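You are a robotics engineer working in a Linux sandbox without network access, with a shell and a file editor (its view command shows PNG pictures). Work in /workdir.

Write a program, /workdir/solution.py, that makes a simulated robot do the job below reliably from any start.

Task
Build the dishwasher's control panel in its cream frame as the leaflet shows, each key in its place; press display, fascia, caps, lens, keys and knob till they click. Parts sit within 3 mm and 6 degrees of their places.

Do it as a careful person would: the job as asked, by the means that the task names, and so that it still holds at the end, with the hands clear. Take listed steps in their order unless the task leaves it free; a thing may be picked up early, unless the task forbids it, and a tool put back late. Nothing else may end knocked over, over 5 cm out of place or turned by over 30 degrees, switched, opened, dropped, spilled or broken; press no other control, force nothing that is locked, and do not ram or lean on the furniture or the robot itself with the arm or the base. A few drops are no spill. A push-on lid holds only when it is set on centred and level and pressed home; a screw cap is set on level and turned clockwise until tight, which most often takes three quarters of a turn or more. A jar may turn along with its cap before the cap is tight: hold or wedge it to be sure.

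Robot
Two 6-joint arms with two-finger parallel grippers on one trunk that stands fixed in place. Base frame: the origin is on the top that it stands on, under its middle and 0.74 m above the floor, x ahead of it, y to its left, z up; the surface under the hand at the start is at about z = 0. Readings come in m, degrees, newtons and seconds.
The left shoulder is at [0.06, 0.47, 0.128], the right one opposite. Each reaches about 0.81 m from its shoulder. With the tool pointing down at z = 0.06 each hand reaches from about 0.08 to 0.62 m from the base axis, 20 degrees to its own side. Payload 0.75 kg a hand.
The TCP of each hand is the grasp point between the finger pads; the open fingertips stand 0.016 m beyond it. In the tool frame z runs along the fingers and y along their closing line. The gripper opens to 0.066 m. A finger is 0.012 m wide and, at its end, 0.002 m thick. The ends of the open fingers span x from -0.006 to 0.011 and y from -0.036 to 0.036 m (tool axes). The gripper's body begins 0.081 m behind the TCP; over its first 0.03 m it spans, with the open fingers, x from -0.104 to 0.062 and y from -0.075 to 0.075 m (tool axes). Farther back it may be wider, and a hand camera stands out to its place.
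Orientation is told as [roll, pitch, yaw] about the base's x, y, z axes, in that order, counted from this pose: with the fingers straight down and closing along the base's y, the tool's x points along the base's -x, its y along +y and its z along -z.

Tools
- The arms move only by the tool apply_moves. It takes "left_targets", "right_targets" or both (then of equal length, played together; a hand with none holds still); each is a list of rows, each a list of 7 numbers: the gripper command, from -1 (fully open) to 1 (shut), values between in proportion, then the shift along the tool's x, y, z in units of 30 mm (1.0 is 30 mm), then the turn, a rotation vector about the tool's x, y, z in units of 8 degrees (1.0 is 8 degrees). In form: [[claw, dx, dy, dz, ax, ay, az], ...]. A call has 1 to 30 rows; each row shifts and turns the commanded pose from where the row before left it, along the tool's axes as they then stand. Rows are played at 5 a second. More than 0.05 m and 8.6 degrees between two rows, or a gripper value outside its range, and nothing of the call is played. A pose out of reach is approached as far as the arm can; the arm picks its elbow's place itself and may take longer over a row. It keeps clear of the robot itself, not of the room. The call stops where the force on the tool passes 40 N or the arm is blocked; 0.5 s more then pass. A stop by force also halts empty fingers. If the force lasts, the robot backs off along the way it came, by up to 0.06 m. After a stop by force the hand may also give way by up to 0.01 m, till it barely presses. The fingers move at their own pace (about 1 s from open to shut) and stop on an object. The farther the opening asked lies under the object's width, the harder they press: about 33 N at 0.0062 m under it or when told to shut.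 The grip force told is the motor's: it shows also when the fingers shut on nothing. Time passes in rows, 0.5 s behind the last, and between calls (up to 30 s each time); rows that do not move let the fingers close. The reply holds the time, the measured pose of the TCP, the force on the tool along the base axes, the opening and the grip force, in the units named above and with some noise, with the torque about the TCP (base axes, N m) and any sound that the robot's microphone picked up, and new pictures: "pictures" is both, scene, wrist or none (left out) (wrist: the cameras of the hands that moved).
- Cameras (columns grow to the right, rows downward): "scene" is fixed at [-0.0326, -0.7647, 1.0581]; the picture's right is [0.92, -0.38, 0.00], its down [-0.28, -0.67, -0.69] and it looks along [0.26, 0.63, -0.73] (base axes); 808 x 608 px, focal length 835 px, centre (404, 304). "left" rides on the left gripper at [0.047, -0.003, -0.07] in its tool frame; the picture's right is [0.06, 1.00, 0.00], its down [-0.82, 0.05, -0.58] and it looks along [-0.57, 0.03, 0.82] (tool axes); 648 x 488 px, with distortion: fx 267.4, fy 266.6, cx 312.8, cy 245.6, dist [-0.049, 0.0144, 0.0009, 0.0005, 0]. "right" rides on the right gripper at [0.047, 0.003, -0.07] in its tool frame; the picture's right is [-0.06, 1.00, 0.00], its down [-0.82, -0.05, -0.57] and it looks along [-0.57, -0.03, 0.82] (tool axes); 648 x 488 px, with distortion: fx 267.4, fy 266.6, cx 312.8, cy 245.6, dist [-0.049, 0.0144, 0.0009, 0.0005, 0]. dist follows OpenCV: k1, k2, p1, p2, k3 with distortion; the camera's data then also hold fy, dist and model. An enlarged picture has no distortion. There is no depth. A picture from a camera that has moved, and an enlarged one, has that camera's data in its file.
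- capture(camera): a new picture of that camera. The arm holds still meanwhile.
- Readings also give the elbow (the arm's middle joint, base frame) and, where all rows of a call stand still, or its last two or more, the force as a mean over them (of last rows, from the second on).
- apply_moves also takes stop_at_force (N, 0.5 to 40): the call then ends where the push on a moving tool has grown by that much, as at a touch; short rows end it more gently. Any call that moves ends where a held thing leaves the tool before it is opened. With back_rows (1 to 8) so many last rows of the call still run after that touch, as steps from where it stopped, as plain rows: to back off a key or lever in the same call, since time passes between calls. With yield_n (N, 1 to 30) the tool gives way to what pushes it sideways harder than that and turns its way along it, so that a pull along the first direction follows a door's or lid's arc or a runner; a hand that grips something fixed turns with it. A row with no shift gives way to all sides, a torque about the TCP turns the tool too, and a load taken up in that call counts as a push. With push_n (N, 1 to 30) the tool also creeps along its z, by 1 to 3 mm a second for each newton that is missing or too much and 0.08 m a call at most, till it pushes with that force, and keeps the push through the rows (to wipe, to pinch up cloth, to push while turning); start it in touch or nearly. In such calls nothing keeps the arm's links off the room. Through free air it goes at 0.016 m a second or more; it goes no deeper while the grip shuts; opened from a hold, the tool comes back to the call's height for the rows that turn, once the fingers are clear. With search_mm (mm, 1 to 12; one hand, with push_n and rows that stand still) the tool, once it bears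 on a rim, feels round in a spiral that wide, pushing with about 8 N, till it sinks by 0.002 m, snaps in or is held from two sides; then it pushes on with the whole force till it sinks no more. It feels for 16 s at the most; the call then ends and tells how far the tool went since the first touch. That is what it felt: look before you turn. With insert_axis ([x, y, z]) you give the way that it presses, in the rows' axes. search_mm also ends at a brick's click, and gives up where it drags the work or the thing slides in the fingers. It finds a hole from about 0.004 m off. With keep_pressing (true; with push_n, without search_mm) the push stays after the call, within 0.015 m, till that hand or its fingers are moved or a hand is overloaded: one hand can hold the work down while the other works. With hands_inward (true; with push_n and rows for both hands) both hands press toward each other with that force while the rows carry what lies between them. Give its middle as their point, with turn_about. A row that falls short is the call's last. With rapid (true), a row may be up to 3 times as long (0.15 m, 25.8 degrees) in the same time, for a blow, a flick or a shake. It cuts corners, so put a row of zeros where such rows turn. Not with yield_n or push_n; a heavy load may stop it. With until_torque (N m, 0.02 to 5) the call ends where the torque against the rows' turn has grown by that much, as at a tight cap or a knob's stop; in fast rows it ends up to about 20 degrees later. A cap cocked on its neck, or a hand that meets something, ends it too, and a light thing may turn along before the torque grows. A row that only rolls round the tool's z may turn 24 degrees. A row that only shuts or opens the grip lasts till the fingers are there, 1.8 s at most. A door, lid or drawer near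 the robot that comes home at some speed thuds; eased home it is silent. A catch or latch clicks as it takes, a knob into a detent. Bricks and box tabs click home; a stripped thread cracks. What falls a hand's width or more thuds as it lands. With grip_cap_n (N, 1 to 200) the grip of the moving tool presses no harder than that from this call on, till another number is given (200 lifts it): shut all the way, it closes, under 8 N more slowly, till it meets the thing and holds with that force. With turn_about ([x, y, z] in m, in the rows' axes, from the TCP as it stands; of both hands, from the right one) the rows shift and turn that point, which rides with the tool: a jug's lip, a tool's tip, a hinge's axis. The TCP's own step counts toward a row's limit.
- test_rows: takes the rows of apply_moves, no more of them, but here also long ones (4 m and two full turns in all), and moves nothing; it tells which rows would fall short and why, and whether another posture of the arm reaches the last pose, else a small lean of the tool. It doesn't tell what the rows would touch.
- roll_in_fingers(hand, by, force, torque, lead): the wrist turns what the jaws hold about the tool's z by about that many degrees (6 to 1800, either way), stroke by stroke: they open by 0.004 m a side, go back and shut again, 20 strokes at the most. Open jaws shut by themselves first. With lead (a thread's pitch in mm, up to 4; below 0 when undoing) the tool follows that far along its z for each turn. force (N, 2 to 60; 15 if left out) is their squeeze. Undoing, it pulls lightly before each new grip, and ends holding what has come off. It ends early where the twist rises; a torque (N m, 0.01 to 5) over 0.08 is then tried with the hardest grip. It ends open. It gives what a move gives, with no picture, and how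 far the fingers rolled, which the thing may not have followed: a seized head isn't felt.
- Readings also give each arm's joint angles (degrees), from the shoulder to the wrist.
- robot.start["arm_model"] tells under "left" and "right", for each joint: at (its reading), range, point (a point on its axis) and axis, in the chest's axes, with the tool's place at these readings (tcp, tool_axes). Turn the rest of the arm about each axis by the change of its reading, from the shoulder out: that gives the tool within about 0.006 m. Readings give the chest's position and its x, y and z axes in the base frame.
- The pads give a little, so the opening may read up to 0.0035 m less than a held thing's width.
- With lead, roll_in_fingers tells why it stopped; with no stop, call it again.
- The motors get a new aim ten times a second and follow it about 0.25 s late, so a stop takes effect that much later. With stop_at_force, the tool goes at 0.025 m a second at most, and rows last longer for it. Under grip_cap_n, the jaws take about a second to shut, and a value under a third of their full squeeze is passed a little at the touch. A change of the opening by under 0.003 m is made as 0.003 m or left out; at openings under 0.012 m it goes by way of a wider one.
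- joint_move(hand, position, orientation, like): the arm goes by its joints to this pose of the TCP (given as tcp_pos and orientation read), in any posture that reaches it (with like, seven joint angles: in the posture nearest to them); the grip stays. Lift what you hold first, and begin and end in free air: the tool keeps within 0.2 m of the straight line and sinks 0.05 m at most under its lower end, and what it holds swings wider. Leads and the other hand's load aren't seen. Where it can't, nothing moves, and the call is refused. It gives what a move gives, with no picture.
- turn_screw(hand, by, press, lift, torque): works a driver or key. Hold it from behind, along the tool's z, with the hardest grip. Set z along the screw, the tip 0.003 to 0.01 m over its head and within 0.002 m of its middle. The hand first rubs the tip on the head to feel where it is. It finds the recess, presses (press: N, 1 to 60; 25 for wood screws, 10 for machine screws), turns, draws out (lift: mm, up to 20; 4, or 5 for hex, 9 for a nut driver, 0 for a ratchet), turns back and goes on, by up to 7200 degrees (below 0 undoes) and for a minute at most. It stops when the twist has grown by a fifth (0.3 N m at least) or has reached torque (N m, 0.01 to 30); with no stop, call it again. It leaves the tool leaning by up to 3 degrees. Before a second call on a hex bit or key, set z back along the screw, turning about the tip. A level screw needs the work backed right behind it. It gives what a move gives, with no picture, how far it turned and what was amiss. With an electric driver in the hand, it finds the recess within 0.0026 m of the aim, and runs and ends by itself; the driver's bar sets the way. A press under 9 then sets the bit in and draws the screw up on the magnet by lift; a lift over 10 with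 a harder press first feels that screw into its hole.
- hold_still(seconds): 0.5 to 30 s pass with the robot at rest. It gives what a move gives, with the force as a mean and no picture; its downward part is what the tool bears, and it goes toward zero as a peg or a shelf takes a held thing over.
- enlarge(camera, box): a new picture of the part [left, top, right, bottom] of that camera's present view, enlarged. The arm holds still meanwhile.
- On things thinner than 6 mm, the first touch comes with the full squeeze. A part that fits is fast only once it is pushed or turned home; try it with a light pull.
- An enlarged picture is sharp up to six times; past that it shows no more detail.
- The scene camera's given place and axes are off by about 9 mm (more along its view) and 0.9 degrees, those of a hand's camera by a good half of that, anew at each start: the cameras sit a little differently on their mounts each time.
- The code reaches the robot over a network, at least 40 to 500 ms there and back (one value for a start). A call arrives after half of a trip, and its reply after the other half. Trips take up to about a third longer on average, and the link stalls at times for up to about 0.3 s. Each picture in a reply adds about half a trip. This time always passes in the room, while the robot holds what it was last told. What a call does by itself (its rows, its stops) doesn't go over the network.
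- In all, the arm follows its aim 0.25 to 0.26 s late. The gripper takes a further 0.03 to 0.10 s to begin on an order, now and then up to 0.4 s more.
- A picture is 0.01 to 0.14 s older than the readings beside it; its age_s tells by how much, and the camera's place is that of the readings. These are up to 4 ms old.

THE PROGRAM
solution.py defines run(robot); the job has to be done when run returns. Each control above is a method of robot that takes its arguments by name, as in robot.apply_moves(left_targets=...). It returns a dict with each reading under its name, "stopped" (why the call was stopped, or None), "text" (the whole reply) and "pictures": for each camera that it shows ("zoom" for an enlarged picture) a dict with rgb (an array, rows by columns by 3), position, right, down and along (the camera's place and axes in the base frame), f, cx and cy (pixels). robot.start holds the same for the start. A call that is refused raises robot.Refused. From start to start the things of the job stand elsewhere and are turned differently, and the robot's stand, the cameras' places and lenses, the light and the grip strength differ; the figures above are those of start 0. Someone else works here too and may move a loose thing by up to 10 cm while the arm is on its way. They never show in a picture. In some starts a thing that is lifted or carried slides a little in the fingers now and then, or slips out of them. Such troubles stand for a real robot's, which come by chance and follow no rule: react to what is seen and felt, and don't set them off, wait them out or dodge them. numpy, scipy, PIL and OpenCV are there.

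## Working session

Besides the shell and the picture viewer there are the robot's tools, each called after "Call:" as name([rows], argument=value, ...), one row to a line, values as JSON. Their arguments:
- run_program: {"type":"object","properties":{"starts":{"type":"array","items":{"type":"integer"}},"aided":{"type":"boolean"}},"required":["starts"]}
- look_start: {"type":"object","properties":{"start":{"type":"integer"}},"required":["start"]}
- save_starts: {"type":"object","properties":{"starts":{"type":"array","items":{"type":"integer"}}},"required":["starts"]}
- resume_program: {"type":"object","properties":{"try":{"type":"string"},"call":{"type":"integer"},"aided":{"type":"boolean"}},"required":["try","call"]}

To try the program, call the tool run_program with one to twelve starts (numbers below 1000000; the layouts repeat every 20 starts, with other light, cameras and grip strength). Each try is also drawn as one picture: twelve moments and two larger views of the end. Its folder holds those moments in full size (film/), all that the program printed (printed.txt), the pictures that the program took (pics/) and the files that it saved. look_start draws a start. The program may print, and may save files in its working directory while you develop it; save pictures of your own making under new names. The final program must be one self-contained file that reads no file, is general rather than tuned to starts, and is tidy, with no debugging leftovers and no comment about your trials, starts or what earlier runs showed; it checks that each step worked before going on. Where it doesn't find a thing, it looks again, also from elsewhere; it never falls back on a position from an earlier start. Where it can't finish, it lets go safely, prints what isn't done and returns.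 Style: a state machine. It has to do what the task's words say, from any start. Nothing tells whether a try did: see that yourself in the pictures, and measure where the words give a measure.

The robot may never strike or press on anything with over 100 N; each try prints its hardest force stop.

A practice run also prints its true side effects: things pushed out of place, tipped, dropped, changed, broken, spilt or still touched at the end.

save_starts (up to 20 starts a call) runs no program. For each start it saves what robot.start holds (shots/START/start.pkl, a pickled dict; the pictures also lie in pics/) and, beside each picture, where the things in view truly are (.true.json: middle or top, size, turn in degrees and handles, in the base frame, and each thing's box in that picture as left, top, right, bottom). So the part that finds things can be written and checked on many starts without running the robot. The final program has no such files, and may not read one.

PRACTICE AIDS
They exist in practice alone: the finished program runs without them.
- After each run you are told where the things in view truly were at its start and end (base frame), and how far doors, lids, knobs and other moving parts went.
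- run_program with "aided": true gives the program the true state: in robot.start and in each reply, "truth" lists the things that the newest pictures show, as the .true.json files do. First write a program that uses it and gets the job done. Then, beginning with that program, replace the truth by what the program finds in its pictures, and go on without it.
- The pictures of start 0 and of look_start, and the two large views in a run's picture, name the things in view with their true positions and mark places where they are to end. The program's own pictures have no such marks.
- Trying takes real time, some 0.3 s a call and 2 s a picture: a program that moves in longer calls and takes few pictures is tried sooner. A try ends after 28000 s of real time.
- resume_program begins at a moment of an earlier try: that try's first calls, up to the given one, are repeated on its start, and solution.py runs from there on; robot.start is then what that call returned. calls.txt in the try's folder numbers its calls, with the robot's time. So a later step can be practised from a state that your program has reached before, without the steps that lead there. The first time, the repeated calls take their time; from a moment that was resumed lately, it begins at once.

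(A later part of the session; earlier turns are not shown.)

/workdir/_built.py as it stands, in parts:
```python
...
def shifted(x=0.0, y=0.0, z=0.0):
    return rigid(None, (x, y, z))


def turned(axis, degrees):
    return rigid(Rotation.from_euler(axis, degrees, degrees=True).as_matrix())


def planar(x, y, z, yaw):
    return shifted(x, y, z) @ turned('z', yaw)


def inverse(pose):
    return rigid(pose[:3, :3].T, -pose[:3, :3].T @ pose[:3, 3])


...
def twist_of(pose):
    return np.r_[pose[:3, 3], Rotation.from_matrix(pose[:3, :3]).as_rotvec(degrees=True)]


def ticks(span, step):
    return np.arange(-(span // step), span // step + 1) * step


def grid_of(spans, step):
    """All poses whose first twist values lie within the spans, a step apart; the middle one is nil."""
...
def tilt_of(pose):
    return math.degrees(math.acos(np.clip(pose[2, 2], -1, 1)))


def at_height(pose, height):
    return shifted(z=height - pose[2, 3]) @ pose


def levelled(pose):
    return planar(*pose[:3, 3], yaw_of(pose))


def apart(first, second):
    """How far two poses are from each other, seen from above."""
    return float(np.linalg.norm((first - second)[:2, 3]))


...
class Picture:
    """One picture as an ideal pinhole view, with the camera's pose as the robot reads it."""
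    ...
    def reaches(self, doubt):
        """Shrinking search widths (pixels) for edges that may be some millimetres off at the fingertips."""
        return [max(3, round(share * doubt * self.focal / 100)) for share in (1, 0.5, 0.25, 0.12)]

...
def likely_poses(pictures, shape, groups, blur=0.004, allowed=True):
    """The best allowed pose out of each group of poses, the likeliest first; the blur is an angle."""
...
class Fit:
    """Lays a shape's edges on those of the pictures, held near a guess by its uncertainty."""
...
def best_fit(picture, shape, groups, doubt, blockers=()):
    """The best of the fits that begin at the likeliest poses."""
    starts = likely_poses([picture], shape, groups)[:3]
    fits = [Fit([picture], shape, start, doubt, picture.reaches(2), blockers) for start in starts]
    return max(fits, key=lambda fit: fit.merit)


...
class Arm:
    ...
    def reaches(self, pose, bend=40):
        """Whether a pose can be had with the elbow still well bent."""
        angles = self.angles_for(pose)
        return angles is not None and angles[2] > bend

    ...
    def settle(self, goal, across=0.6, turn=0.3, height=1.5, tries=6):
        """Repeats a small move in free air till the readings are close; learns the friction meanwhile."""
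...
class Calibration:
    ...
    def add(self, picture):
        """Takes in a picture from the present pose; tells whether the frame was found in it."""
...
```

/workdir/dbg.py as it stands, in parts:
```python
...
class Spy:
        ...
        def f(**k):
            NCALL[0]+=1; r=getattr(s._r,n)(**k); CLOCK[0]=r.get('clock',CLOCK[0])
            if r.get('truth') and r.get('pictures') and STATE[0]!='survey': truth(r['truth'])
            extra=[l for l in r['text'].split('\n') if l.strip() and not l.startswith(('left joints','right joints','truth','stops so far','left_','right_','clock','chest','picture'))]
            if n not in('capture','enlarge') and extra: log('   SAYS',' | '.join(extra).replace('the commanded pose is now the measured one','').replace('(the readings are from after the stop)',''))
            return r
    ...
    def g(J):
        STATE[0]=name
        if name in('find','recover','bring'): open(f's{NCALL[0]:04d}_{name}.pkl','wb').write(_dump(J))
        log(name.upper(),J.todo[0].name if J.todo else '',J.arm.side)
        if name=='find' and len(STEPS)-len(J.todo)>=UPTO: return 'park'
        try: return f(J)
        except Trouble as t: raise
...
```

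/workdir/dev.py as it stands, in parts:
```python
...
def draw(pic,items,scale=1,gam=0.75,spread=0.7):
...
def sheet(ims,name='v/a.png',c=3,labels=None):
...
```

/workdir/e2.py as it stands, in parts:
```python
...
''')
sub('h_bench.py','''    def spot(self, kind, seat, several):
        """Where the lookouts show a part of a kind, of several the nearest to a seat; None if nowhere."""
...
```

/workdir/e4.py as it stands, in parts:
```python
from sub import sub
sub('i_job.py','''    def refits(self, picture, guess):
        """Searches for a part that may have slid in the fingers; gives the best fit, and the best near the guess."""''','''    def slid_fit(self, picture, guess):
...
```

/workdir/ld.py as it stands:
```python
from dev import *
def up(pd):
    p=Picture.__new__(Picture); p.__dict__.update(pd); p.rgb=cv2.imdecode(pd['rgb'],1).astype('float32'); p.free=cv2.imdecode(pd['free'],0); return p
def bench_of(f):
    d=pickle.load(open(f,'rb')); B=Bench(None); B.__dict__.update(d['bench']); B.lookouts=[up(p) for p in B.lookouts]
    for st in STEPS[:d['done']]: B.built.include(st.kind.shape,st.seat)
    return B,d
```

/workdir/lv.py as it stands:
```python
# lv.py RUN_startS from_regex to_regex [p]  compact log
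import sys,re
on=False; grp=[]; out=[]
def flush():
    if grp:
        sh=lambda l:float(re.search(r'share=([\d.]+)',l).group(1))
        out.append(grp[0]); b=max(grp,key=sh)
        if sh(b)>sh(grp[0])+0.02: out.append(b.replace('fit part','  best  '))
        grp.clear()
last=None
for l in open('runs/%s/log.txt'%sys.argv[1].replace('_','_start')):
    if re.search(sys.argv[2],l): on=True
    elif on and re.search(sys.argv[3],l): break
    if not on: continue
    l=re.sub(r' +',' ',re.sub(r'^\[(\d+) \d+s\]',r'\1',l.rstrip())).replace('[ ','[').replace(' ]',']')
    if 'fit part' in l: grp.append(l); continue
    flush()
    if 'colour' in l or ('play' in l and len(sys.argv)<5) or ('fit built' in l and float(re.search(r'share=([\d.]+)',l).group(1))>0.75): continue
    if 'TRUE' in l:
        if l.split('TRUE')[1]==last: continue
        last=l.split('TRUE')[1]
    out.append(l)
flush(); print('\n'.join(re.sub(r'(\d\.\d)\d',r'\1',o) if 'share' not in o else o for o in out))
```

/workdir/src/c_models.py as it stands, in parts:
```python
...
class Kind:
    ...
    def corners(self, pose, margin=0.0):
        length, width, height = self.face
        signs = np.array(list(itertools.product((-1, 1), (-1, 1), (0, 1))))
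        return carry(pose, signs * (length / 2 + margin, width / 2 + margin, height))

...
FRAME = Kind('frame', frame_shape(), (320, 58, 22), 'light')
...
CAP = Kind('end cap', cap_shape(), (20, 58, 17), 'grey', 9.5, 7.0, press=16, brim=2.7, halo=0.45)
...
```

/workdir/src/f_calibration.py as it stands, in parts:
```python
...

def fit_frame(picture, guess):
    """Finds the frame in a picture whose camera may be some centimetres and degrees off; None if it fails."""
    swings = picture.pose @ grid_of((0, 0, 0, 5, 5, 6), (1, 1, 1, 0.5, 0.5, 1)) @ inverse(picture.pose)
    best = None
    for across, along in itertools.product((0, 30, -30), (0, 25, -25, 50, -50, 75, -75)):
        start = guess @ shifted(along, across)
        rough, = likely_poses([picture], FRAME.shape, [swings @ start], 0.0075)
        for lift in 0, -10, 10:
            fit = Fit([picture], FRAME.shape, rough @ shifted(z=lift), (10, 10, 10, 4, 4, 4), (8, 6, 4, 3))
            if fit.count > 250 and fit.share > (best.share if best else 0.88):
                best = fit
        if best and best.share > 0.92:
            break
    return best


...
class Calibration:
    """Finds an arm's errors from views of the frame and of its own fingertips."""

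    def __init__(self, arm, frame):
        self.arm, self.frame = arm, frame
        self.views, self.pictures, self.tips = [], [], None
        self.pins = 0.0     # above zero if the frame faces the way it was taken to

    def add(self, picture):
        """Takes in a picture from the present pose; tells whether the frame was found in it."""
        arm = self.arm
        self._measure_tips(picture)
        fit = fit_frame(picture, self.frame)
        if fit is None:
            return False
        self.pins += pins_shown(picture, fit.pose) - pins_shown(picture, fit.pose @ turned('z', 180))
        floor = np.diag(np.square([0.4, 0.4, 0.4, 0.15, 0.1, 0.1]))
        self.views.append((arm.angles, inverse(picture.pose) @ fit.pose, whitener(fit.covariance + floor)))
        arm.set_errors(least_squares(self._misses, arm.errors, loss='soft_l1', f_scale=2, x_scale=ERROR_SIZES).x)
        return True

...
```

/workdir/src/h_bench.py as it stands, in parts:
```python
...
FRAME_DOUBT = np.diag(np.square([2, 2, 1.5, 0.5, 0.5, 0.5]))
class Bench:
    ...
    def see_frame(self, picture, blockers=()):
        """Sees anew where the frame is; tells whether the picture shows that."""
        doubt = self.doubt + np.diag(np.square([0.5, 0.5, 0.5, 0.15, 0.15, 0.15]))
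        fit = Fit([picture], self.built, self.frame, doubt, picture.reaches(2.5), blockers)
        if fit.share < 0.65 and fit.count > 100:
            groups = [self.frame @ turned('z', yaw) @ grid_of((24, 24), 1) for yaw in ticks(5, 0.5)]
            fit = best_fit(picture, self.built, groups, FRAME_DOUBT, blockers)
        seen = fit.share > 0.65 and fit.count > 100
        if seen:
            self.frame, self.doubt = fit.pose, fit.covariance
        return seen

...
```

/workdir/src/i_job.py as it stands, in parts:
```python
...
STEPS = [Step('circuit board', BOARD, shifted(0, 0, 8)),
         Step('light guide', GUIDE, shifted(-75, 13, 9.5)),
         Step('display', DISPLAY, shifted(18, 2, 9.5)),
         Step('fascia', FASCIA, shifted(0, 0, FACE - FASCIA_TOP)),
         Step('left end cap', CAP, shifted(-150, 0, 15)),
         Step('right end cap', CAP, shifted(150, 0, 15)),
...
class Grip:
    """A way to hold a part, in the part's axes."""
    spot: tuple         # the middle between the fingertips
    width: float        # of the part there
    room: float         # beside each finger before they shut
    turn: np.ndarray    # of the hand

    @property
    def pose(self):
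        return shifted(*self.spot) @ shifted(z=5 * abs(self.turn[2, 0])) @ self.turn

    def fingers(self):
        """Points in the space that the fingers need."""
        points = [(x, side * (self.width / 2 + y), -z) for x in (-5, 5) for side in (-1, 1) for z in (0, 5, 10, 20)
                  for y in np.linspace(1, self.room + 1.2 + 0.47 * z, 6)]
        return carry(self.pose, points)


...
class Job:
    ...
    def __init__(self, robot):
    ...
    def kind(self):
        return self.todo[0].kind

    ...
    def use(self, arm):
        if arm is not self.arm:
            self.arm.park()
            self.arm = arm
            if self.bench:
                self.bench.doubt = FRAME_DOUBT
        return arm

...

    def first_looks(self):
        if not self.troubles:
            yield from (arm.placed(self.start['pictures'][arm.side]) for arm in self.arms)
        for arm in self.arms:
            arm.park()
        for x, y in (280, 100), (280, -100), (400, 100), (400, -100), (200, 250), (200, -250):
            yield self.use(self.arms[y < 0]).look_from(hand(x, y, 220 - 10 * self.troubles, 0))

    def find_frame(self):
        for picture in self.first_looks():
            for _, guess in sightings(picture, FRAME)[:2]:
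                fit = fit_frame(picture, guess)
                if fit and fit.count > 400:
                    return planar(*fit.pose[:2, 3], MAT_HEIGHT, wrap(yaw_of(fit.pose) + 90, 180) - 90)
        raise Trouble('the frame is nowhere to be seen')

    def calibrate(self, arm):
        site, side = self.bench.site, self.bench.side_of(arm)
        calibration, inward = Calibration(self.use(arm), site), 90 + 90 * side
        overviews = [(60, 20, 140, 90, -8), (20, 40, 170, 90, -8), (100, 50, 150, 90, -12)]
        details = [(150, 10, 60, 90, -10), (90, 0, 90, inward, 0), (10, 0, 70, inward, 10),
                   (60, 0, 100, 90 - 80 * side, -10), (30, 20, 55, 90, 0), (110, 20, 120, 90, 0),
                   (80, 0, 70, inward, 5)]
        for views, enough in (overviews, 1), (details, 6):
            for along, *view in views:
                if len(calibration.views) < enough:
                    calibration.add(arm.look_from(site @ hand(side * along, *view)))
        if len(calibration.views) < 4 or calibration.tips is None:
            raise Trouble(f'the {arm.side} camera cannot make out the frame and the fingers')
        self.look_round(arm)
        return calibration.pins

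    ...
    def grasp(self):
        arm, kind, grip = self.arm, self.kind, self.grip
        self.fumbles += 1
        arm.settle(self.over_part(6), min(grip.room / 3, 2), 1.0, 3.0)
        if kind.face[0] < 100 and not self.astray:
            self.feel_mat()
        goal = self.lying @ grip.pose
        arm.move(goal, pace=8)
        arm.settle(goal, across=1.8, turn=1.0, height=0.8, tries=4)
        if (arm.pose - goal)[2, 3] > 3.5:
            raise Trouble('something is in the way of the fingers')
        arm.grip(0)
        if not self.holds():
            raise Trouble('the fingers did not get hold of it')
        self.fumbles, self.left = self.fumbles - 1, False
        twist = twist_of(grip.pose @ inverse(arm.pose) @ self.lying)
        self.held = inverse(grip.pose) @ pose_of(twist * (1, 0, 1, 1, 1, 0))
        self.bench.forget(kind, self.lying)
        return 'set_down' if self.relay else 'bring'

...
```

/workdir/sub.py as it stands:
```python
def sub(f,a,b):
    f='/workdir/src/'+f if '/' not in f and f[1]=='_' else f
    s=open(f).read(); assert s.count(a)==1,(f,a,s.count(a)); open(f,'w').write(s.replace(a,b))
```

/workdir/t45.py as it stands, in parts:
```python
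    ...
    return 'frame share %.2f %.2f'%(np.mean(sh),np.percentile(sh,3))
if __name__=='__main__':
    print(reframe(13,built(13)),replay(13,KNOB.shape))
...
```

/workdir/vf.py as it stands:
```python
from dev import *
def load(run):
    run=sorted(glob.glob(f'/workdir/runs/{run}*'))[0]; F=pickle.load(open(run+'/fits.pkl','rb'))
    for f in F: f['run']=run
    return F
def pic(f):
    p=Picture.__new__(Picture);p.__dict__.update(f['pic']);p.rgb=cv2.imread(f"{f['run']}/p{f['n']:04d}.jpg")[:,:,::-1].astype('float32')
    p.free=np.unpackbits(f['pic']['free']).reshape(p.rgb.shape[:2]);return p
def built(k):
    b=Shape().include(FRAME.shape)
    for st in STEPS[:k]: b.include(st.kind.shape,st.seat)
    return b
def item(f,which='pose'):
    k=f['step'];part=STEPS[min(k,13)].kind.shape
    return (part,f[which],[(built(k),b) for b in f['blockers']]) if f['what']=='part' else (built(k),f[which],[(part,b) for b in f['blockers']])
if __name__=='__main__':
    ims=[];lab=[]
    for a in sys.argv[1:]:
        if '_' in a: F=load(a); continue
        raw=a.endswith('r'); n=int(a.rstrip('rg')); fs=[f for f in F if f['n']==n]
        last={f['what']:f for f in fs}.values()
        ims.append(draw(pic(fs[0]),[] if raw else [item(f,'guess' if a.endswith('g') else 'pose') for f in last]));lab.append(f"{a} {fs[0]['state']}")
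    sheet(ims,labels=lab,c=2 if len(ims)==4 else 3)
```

```bash
cd /workdir && cat > t48.py <<'E'
from vf import *
ims=[];lab=[]
for run,st in ('028_start217',3),('027_start209',7):
    F=load(run); f=[f for f in F if f['what']=='built' and f['step']==st and f['state']=='bring'][0]
    ims.append(draw(pic(f),[item(f)])); lab.append('%s %.2f'%(run,f['share']))
for n in '006','013','019','026':
    ims.append(cv2.imread(f'runs/028_start215/pics/{n}_right.png')); lab.append(n)
sheet(ims,labels=lab,c=3)
E
python3 t48.py
```

```text
(no output)
```

View /workdir/v/a.png

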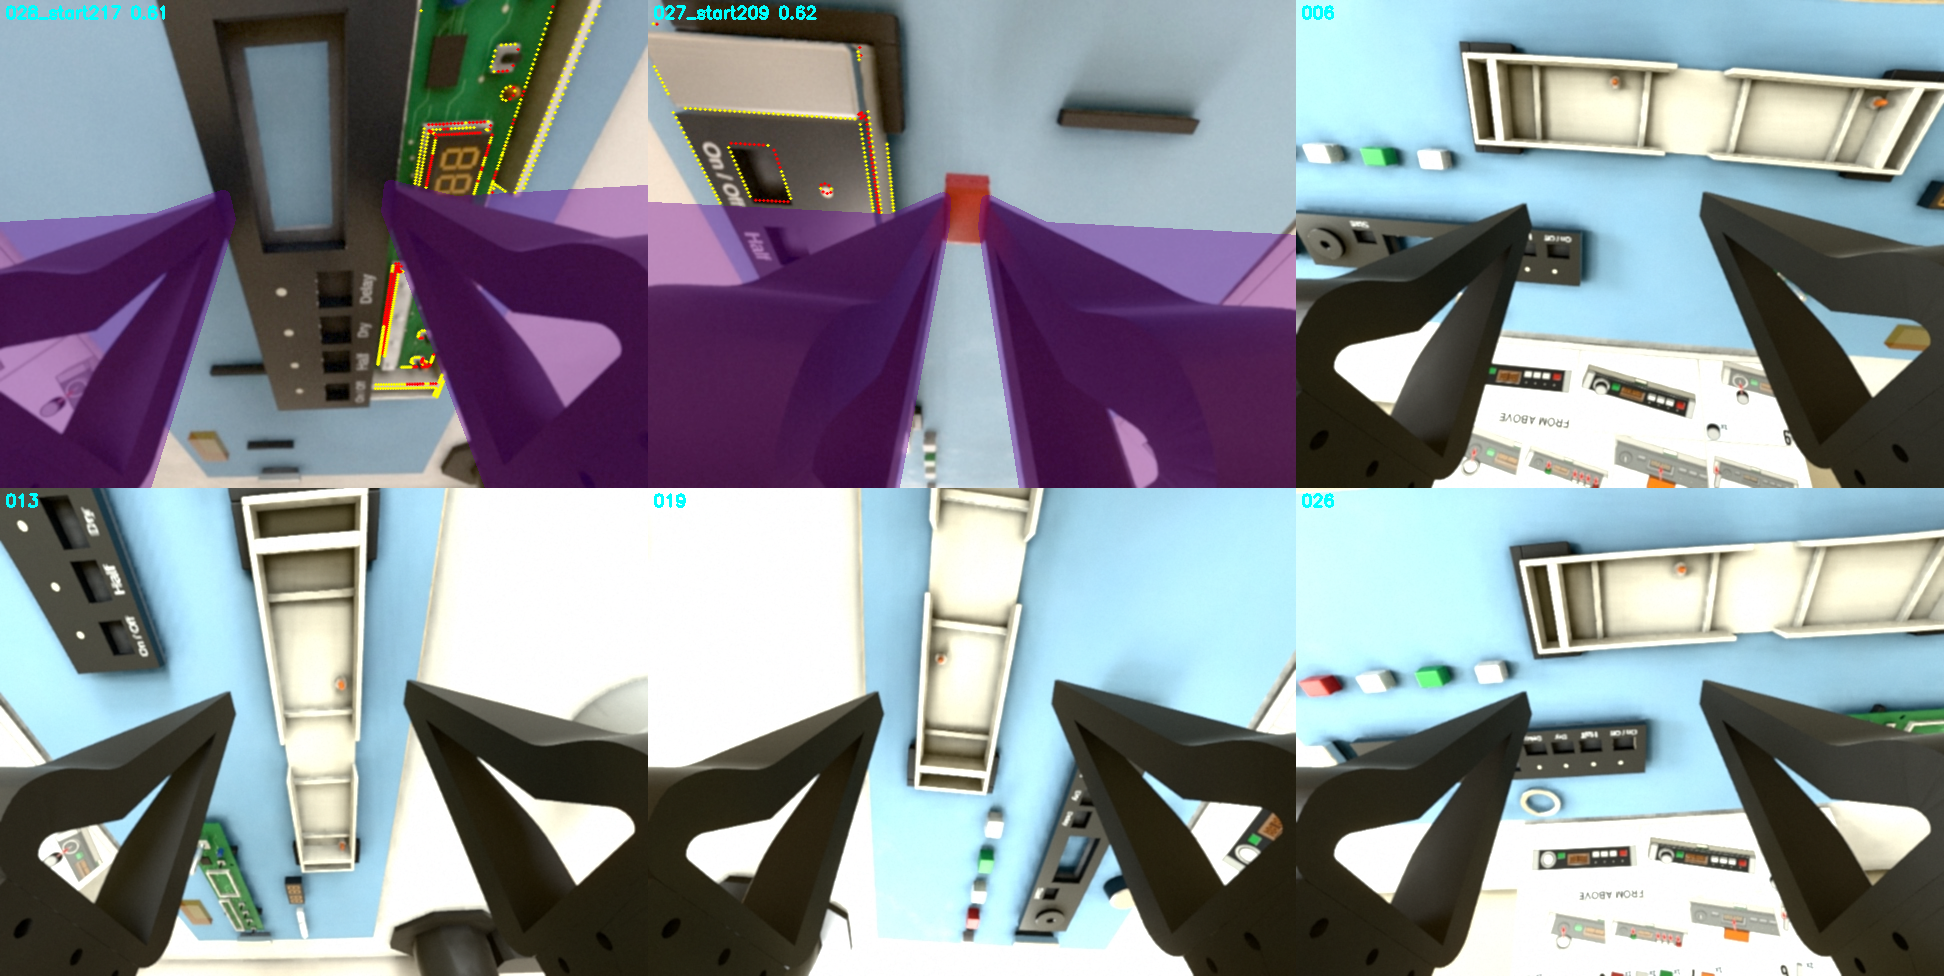

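```bash
cd /workdir && cat runs/028_start215/pics/013_right.json | tr -d ' \n' | cut -c1-400; echo; cat > t49.py <<'E'
from dev import *
import json,re
from multiprocessing import Pool
def one(run):
    m=None
    out=[]
    site=None
    files=sorted(glob.glob(run+'/pics/*_*t.png'))
    for f in files[2:22]:
        d=json.load(open(f[:-3]+'json')); d['rgb']=cv2.imread(f)[:,:,::-1]
        for k in('cx','cy'): d.setdefault(k,0)
        p=Picture(d)
        if p.pose[2,3]>300 or p.focal>300: continue
        p.free[250:,:200]=0; p.free[250:,430:]=0
        swings = p.pose @ grid_of((0, 0, 0, 5, 5, 6), (1, 1, 1, 0.5, 0.5, 1)) @ inverse(p.pose)
        fits=[]
        for y0 in ([85,35,-15] if site is None else [site,site+25,site-25]):
            rough,=likely_poses([p],FRAME.shape,[swings@planar(278,y0,22,-90)],0.0075)
            for lift in 0,-10,10:
                fit=Fit([p],FRAME.shape,rough@shifted(z=lift),(10,10,10,4,4,4),(8,6,4,3))
                if fit.count>250: fits.append((fit.share,y0,fit.pose))
        if not fits: continue
        b=max(fits,key=lambda q:q[0])
        if site is None and b[0]>0.85: site=b[1]
        w=[q[0] for q in fits if np.abs(FRAME.corners(q[2])-FRAME.corners(b[2])).max()>8]
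        out.append((f[-9:-8].replace('r','R').replace('_','L'),b[0],max(w,default=0)))
    return run[5:].replace('start',''),' '.join('%s%.0f/%.0f'%(s,100*a,100*b) for s,a,b in out[:15])
if __name__=='__main__':
    with Pool(2) as P:
        for r in P.imap(one,['runs/028_start%d'%s for s in (215,217,213,219,222,223)]): print(*r,flush=True)
E
time python3 t49.py
```

```text
{"position":[0.2657,-0.1455,0.1979],"right":[-0.9872,0.1587,0.0173],"down":[0.1383,0.7956,0.5899],"along":[0.0799,0.5847,-0.8073],"f":267.4,"cx":312.8,"cy":245.6,"fy":266.6,"dist":[-0.049,0.0144,0.0009,0.0005,0],"model":"radial","age_s":0.043}

028_215 R89/65 R81/62 R79/71 R65/59 R91/61 R81/50 R94/65 R71/60 L96/70 R78/62 R83/66 R81/79 R82/61 R80/59 R75/61
028_217 R91/67 R85/71 R91/64 R92/66 R100/62 R87/61 R92/71 R97/72 R87/83 L97/77 L92/62 L96/76 L99/79 L97/69 L98/64
028_213 R98/73 R99/74 R97/74 R94/65 R98/69 R96/73 R100/72 R76/67 R99/65 R99/70 R94/86 L92/68 L93/73 L82/79 L87/81
028_219 R91/60 R87/65 R96/67 R94/71 R100/66 R63/60 R98/70 R39/38 R88/82 L99/74 L94/64 L97/81 L99/75 L98/84 L63/59
028_222 R98/66 R99/70 R90/64 R71/61 R88/55 R100/79 R65/59 R99/77 R37/31 R94/86 L100/71 L69/68 L73/72 L99/69 L85/69
028_223 R97/57 R82/58 R94/77 R80/74 R100/68 R89/46 R98/67 R41/39 R88/83 L95/70 L87/61 L85/80 L86/71 L97/82 L68/59
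real	0m24.:00s
user	0m46.349s
sys	0m1.986s
```

```bash
cd /workdir && python3 - <<'E'
from sub import sub
sub('h_bench.py','''        fit = Fit([picture], self.built, self.frame, doubt, picture.reaches(2.5), blockers)
        if fit.share < 0.65 and fit.count > 100:
            groups = [self.frame @ turned('z', yaw) @ grid_of((24, 24), 1) for yaw in ticks(5, 0.5)]
            fit = best_fit(picture, self.built, groups, FRAME_DOUBT, blockers)
        seen = fit.share > 0.65 and fit.count > 100
''','''        fit, needed = Fit([picture], self.built, self.frame, doubt, picture.reaches(2.5), blockers), 0.65
        if fit.share < needed and fit.count > 100:     # less will do if a wide search finds no other place
            groups = [self.frame @ turned('z', yaw) @ grid_of((24, 24), 1) for yaw in ticks(5, 0.5)]
            other = best_fit(picture, self.built, groups, FRAME_DOUBT, blockers)
            fit, needed = (fit, 0.53) if apart(other.pose, fit.pose) < 2.5 else (other, needed)
        seen = fit.share > needed and fit.count > 100
''')
sub('f_calibration.py','def fit_frame(picture, guess):','def fit_frame(picture, guess, needed):')
sub('f_calibration.py','(best.share if best else 0.88)','(best.share if best else needed)')
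sub('f_calibration.py','''    def __init__(self, arm, frame):
        self.arm, self.frame = arm, frame
''','''    def __init__(self, arm, frame, needed):
        self.arm, self.frame, self.needed = arm, frame, needed
''')
sub('f_calibration.py','fit = fit_frame(picture, self.frame)','fit = fit_frame(picture, self.frame, self.needed)')
sub('i_job.py','fit = fit_frame(picture, guess)','fit = fit_frame(picture, guess, self.needed)')
sub('i_job.py','Calibration(self.use(arm), site), 90','Calibration(self.use(arm), site, self.needed), 90')
sub('i_job.py','''    def first_looks(self):''','''    @property
    def needed(self):
        """The share of the frame's edges that must show; less after each failed survey, as glare hides some."""
        return 0.88 - 0.025 * self.troubles

    def first_looks(self):''')
sub('i_job.py','''        arm.settle(goal, across=1.8, turn=1.0, height=0.8, tries=4)
''','''        for height in 0.8, 2.0:
            arm.settle(goal, across=1.8, turn=1.0, height=height, tries=3)
''')
E
python3 lv.py 028_223 'FIND left end' 'FIND lens' | grep -v 'TRUE\|EST\|FELT' | head -44; grep -n 'colour' runs/028_start223/log.txt | sed -n 8,18p; cat src/g_finding.py
```

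```text
171 FIND left end cap right
171 APPROACH left end cap right
175 LOST [-357. 211. 9.] yaw 0 tilt 0
175 fit part p175 n=183 share=0.10 moved [-0.35 0.19 0.1 -0.02 0.01 -1.62] strain 0.6
175   best   p175 n=136 share=0.14 moved [0.01 -0.23 0.32 -0. 0.01 0.1] strain 0.2
175 PRINT left end cap: the part is not where it was seen
175 LOOK_NEAR left end cap left
182 fit built p181 n=0 share=0.00 moved [0. 0. 0. 0. 0. 0.] strain 0.0
182 HUNT (array([-355.3, 207.6, 7.6]), 'yaw -2 tilt 5') 9s
182 APPROACH left end cap left
184 fit part p184 n=192 share=0.97 moved [0.89 0.6 -1.55 3.94 -0.92 1.48] strain 1.7
184 GRASP left end cap left
191 BRING left end cap left
194 fit part p194 n=164 share=1.00 moved [-0.17 0.04 1.15 -0.01 0.32 0.15] strain 0.8
195 ALIGN left end cap left
197 fit part p197 n=164 share=0.90 moved [-0.01 0.05 -0.02 0.01 -0.04 -0.03] strain 0.3
200 fit part p200 n=164 share=1.00 moved [0.07 -0.04 -0.01 0.13 -0.16 0.07] strain 0.5
201 INSERT left end cap left
205 CHECK left end cap left
208 fit part p208 n=192 share=0.99 moved [-0.16 0.45 2.37 0.03 0.36 0.09] strain 1.0
208 PRESS left end cap left
215 SAYS heard: snap
216 ADVANCE left end cap left
216 FIND right end cap left
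216 APPROACH right end cap left
220 LOST [394. 130. 9.] yaw 0 tilt 0
220 fit part p220 n=192 share=0.48 moved [0.22 0.06 0.36 0.07 -0.03 -0.55] strain 0.4
220 PRINT right end cap: the part is not where it was seen
220 LOOK_NEAR right end cap right
227 fit built p226 n=0 share=0.00 moved [0. 0. 0. 0. 0. 0.] strain 0.0
227 HUNT (array([393.7, 127.7, 8.6]), 'yaw -0 tilt 1') 2s
227 APPROACH right end cap right
229 fit part p229 n=192 share=0.95 moved [0.22 -0.07 0.21 -0.31 0.68 0.1] strain 0.3
229 GRASP right end cap right
235 BRING right end cap right
238 fit part p238 n=164 share=1.00 moved [0.88 -0.03 0.17 -0.44 -0.1 0.24] strain 0.6
239 ALIGN right end cap right
241 fit part p241 n=164 share=1.00 moved [-0. 0.02 0.07 0.22 0.12 -0.11] strain 0.5
244 fit part p244 n=164 share=1.00 moved [0.03 -0.01 0.04 0.14 -0. -0.06] strain 0.3
246 INSERT right end cap right
250 CHECK right end cap right
253 fit part p253 n=192 share=0.85 moved [0.88 -0.27 2.72 0.01 -0.48 0.02] strain 1.5
253 PRESS right end cap right
260 SAYS heard: snap
233:[164 290s]    colour 0.95 0.00
251:[175 315s]    colour 0.00 0.10
255:[182 323s]    colour 0.00 0.40
256:[182 323s]    colour 0.01 0.41
257:[182 323s]    colour 0.70 0.09
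258:[182 323s]    colour 0.55 0.51
259:[182 323s]    colour 0.46 0.16
260:[182 323s]    colour 0.00 0.09
261:[182 323s]    colour 0.60 0.08
262:[182 323s]    colour 0.46 0.16
263:[182 323s]    colour 0.31 0.14


# ---------------------------------------------------------------- finding things on the blue mat

CELL = 2.0      # of the view from above


def mat_colour(picture):
    """The mat is the bluest large surface, whatever the light; glaring parts of it do not count."""
    rgb = picture.rgb[picture.free > 0][::7]
    rgb = rgb[(rgb[:, 2] > np.maximum(0.85 * rgb[:, 1], 50)) & (rgb[:, 2] < 250)]
    if len(rgb) < 100:
        return np.array([110.0, 140.0, 165.0])
    blueness = np.log((rgb[:, 2] + 8) / (rgb[:, 0] + 8))
    return np.median(rgb[blueness > np.percentile(blueness, 92) - 0.1], axis=0)


def colour_classes(rgb, mat):
    """Sorts colours by how they differ from the mat's, which takes out the light and the camera's cast."""
    ratio = np.log((rgb + 8) / (mat + 8))
    red, green, light = ratio[..., 0] - ratio[..., 2], ratio[..., 1] - ratio[..., 2], ratio.mean(-1)
    classes = {'blue': (red < 0.22) & (green < 0.22) & (rgb.min(-1) < 245),
               'green': (green > red + 0.1) & (green > 0.3),
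               'red': red > green + 0.75,
               'amber': (green > 0.55) & (red > green - 0.1) & (red < green + 0.75)}
    classes['grey'] = ~np.any(list(classes.values()), axis=0)
    classes['light'] = classes['grey'] & (light > -0.25)
    classes['dim'] = (classes['grey'] & ~classes['light']) | classes['amber']
    return classes


def colours_at(picture, points):
    """The colour classes at a grid of points, and which of these the picture shows."""
    ahead = carry(inverse(picture.pose), points)
    pixels = picture.project(ahead)
    shown = picture.shows(pixels, 8) & (ahead[..., 2] > 20)
    return colour_classes(picture.colours(pixels), mat_colour(picture)), shown


def flat_grid(half_length, half_width, step, z=0.0):
    return np.stack(np.meshgrid(ticks(half_length, step), ticks(half_width, step), z), -1)[:, :, 0]


def colour_shares(picture, kind, pose, seated=False):
    """How much of a part's face has its colour, and how much of a band around it."""
    length, width, height = kind.face
    points = flat_grid(length / 2 + 8, width / 2 + 8, 1.0, height)
    classes, shown = colours_at(picture, carry(pose, points))
    depths = kind.depths(points[..., 0], points[..., 1])
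    zones = shown & (depths > 1), shown & (depths < -3) & (depths > -8)
    coloured = classes[kind.tint or kind.colour] | (classes[kind.colour] & (not seated))
    return [(coloured & zone).sum() / max(zone.sum(), 1) for zone in zones]


class TopView:
    """What a picture shows steeply enough, as seen from straight above, for things at one height."""

    def __init__(self, picture, height):
        eye = picture.pose[:3, 3]
        reach = 1.3 * (eye[2] - height)
        self.points = flat_grid(reach, reach, CELL, height) + (*eye[:2], 0)
        self.classes, self.known = colours_at(picture, self.points)
        self.known &= np.linalg.norm((self.points - eye)[..., :2], axis=2) < reach
        blue = cv2.erode((self.classes['blue'] & self.known).astype(np.uint8), np.ones((3, 3)))
        self.on_mat = np.zeros_like(blue)
        if blue.any():
            cv2.fillConvexPoly(self.on_mat, cv2.convexHull(cv2.findNonZero(blue)), 1)

    def share(self, cells, stencil):
        """For each place, the share of the stencil's known cells that are among the given ones."""
        known = cv2.filter2D(self.known.astype(np.float32), -1, stencil, borderType=cv2.BORDER_CONSTANT)
        found = cv2.filter2D((cells & self.known).astype(np.float32), -1, stencil, borderType=cv2.BORDER_CONSTANT)
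        return found / np.maximum(known, 1), known / stencil.sum()


def stencil(kind, yaw, margin):
    """The cells of a kind's face, grown by a margin."""
    half = math.hypot(*kind.face[:2]) / 2 + 16
    points = carry(turned('z', -yaw), flat_grid(half, half, CELL))
    return np.clip((kind.depths(points[..., 0], points[..., 1]) + margin) / CELL + 0.5, 0, 1).astype(np.float32)


def sightings(picture, kind, barred=None):
    """Places where a patch of the kind's colour and size lies, the likeliest first, with their merits."""
    view = TopView(picture, MAT_HEIGHT + kind.rest + kind.face[2])
    coloured = view.classes[kind.colour]
    if barred is not None:
        view.known &= ~barred(view.points)
    yaws = np.arange(0, 180, 5 if kind.face[0] > 90 else 10) if kind.period else [0]
    merits = []
    for yaw in yaws:
        inside, seen = view.share(coloured, stencil(kind, yaw, -0.5))
        around, framed = view.share(coloured, stencil(kind, yaw, 8) - stencil(kind, yaw, 2))
        merits.append((inside - around) * np.clip(seen / 0.85, 0, 1) * (0.8 + 0.2 * framed) * view.on_mat)
    merit, turn = np.max(merits, axis=0), np.argmax(merits, axis=0)
    found = []
    while merit.max() > 0.35 and len(found) < 4:
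        cell = np.unravel_index(merit.argmax(), merit.shape)
        x, y, _ = view.points[cell]
        found.append((float(merit[cell]), planar(x, y, MAT_HEIGHT + kind.rest, yaws[turn[cell]])))
        merit[np.linalg.norm(view.points[..., :2] - (x, y), axis=2) < 0.4 * max(kind.face[:2]) + 8] = 0
    return found
```

```bash
cd /workdir && cat > t50.py <<'E'
from vf import *
import collections
D=collections.defaultdict(list)
for run in sorted(glob.glob('runs/02[4578]_*')):
    F=load(run[5:]); seen=set()
    for f in F:
        if f['what']!='part' or f['step'] not in(4,5,12,13) or f['state'] not in('approach','check') or f['n'] in seen: continue
        seen.add(f['n']); kind=STEPS[f['step']].kind; p=pic(f)
        old=max((g for g in F if g['n']==f['n'] and g['what']=='part'),key=lambda g:g['share'])
        bl=[(built(f['step']),b) for b in f['blockers']]
        if f['state']=='check': fit=Fit([p],kind.shape,f['guess'],f['doubt'],p.reaches(3),bl)
        else:
            lying=at_height(levelled(f['guess']),f['guess'][2,3]); yaws=ticks(14,170/kind.face[0]) if kind.period else [0]
            fit=best_fit(p,kind.shape,[lying@turned('z',y)@grid_of((9,9),0.8) for y in yaws],f['doubt'],bl)
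        D[kind.name,f['state']].append((old['share'],fit.share,*twist_of(inverse(old['pose'])@fit.pose)[:3],tilt_of(inverse(f['guess'])@old['pose']),tilt_of(inverse(f['guess'])@fit.pose)))
for k,v in D.items():
    v=np.array(v); print(k,len(v),'old',np.percentile(v[:,0],[0,5,10,50]),'new',np.percentile(v[:,1],[0,5,10,50]),'shift',np.median(v[:,2:5],0),'tilt old',np.percentile(v[:,5],[50,90,100]),'new',np.percentile(v[:,6],[50,90,100]))
E
time python3 t50.py; cat t33.py | head -30
```

```text
('end cap', 'approach') 85 old [0.14 0.41 0.59 0.96] new [0.16 0.51 0.59 0.96] shift [ 0.33 -0.   -1.07] tilt old [ 0.14  1.67 14.22] new [ 0.15  2.37 22.61]
('end cap', 'check') 68 old [0.36 0.6  0.73 0.97] new [0.47 0.59 0.73 0.87] shift [ 0.34  0.01 -1.07] tilt old [0.4  1.09 1.46] new [0.4  0.96 1.7 ]
('dial ring', 'approach') 32 old [0.79 0.81 0.84 0.87] new [0.87 0.91 0.91 0.94] shift [ 0.42 -0.04  0.95] tilt old [0.33 0.47 1.76] new [0.34 0.44 1.75]
('dial ring', 'check') 31 old [0.01 0.89 0.92 0.98] new [0.08 0.89 0.9  0.93] shift [-0.61  0.02 -0.7 ] tilt old [0.26 0.57 6.5 ] new [0.41 0.77 6.46]
('knob', 'approach') 31 old [0.75 0.77 0.79 0.98] new [0.91 0.92 0.93 0.97] shift [ 0.44 -0.01  1.06] tilt old [0.16 0.32 0.52] new [0.15 0.36 0.58]
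('knob', 'check') 30 old [0.35 0.81 0.81 0.84] new [0.38 0.96 0.96 0.98] shift [-0.01  0.01 -0.79] tilt old [0.37 0.63 2.2 ] new [0.19 0.3  2.29]
# replays hunts, lists the convincing fits and the fit from the truth
from ld import *
import _built as S, time
fs=[f for a in sys.argv[2:] for f in sorted(glob.glob(f'runs/{a}*/hunt*.pkl' if '/' not in a else f'runs/{a}.pkl'))]
part=int(sys.argv[1])
for f in (fs if part<0 else fs[part::2]):
    d=pickle.load(open(f,'rb')); B=Bench(d['frame']); k=d['step']; kind=STEPS[k].kind
    for st in STEPS[:k]: B.built.include(st.kind.shape,st.seat)
    holes=[B.frame@s.seat for s in STEPS[k:] if s.kind.face==kind.face]
    L=[]; fi=S.Fit.__init__
    def spy(s,pics,*a,**kw): fi(s,pics,*a,**kw); s.pics=pics; L.append(s)
    S.Fit.__init__=spy; t0=time.time(); r=B.hunt([up(p) for p in d['pics']],kind,d['around'],holes); S.Fit.__init__=fi
    ar=carry(inverse(B.frame),d['around'][:3,3])
    T=[(carry(inverse(d['tf']),1000*np.array(t['centre'])),t['yaw']-yaw_of(d['tf']),t['tilt']) for t in d['truth'] or []]
    T=min(T,key=lambda t:np.linalg.norm(t[0][:2]-ar[:2])) if T else None
    c=lambda r:carry(inverse(B.frame)@r,(0,0,kind.face[2]/2))
    s='None'
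    if r is not None:
        q=[q for q in L if q.pose is r][0]; s='%s y%.0f t%.0f n%d s%.2f m%.2f c%.2f/%.2f'%(np.round(c(r)),yaw_of(inverse(B.frame)@r),tilt_of(r),q.count,q.share,q.merit,*colour_shares(q.pics[0],kind,r))
    there=T is not None and np.abs(T[0][:2]-ar[:2]).max()<62
    v='miss ' if r is None and there else 'none ' if r is None else 'ok   ' if T is not None and np.hypot(*(c(r)-T[0])[:2])<(12 if kind is BOARD else 5) else 'FALSE'
    print(v,f[5:-4].replace('start','').replace('hunt',''),kind.name[:7],'true',T and '%s y%.0f t%.0f'%(np.round(T[0]),T[1],T[2]),'now',s,'%.0fs'%(time.time()-t0),flush=True)
real	0m11.987s
user	0m11.056s
sys	0m0.866s
```

```bash
cd /workdir && cat > t51.py <<'E'
from vf import *
ims=[];lab=[]
for run in sorted(glob.glob('runs/02[4578]_*')):
    F=load(run[5:]); seen=set()
    for f in F:
        if f['what']!='part' or f['state']!='approach' or f['n'] in seen: continue
        seen.add(f['n']); kind=STEPS[f['step']].kind
        old=max((g for g in F if g['n']==f['n'] and g['what']=='part'),key=lambda g:g['share'])
        if old['share']>0.75: continue
        p=pic(f); bl=[(built(f['step']),b) for b in f['blockers']]
        lying=levelled(f['guess']); yaws=ticks(14,170/kind.face[0]) if kind.period else [0]
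        G=[lying@turned('z',y)@grid_of((9,9),0.8) for y in yaws]
        fit=best_fit(p,kind.shape,G,f['doubt'],bl); wide=best_fit(p,kind.shape,G,(3,3,4,1.5,1.5,3),bl)
        ray=(p.pose[:3,3]-lying[:3,3]); ray/=ray[2]
        G2=[shifted(*ray*z)@g for g in G for z in (-5,0,5)]; hi=best_fit(p,kind.shape,G2,f['doubt'],bl)
        print(run[5:].replace('start',''),f['n'],kind.name,'astray' if bl else '','old %.2f new %.2f wide %.2f z%.1f heights %.2f z%.1f'%(old['share'],fit.share,wide.share,wide.pose[2,3]-22,hi.share,hi.pose[2,3]-22))
        if kind is CAP and len(ims)<9: ims.append(cv2.resize(draw(p,[(kind.shape,fit.pose)]),None,fx=.7,fy=.7,interpolation=cv2.INTER_AREA)); lab.append('%s %d'%(run[5:],f['n']))
sheet(ims,labels=lab,c=3)
E
python3 t51.py
```

```text
024_29 125 display  old 0.29 new 0.37 wide 0.34 z-1.3 heights 0.34 z4.8
024_33 195 end cap  old 0.40 new 0.46 wide 0.98 z-1.3 heights 0.46 z-1.1
024_33 237 end cap  old 0.50 new 0.52 wide 0.58 z-0.6 heights 0.56 z-2.3
024_34 221 end cap  old 0.24 new 0.40 wide 0.30 z2.2 heights 0.40 z0.3
024_43 235 end cap  old 0.56 new 0.57 wide 0.58 z-0.8 heights 0.57 z-0.8
025_44 347 end cap astray old 0.37 new 1.00 wide 1.00 z5.1 heights 1.00 z5.1
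025_46 360 end cap astray old 0.63 new 0.81 wide 0.79 z3.5 heights 0.81 z0.5
025_46 375 end cap astray old 0.67 new 0.57 wide 0.58 z4.4 heights 0.67 z10.1
027_203 153 fascia  old 0.57 new 0.55 wide 0.55 z0.5 heights 0.55 z0.4
027_205 192 end cap  old 0.33 new 0.38 wide 0.38 z0.5 heights 0.37 z-0.4
027_209 154 fascia  old 0.55 new 0.57 wide 0.56 z-0.2 heights 0.57 z-1.0
027_211 259 lens  old 0.20 new 0.25 wide 0.25 z0.5 heights 0.22 z-5.1
028_213 373 end cap  old 0.54 new 0.99 wide 0.99 z-0.4 heights 0.99 z-0.4
028_216 290 lens  old 0.73 new 0.77 wide 0.87 z1.9 heights 0.87 z1.1
028_223 175 end cap  old 0.14 new 0.16 wide 0.15 z-0.4 heights 0.23 z-5.1
028_223 220 end cap  old 0.49 new 0.51 wide 0.52 z-0.5 heights 0.47 z-2.4
```

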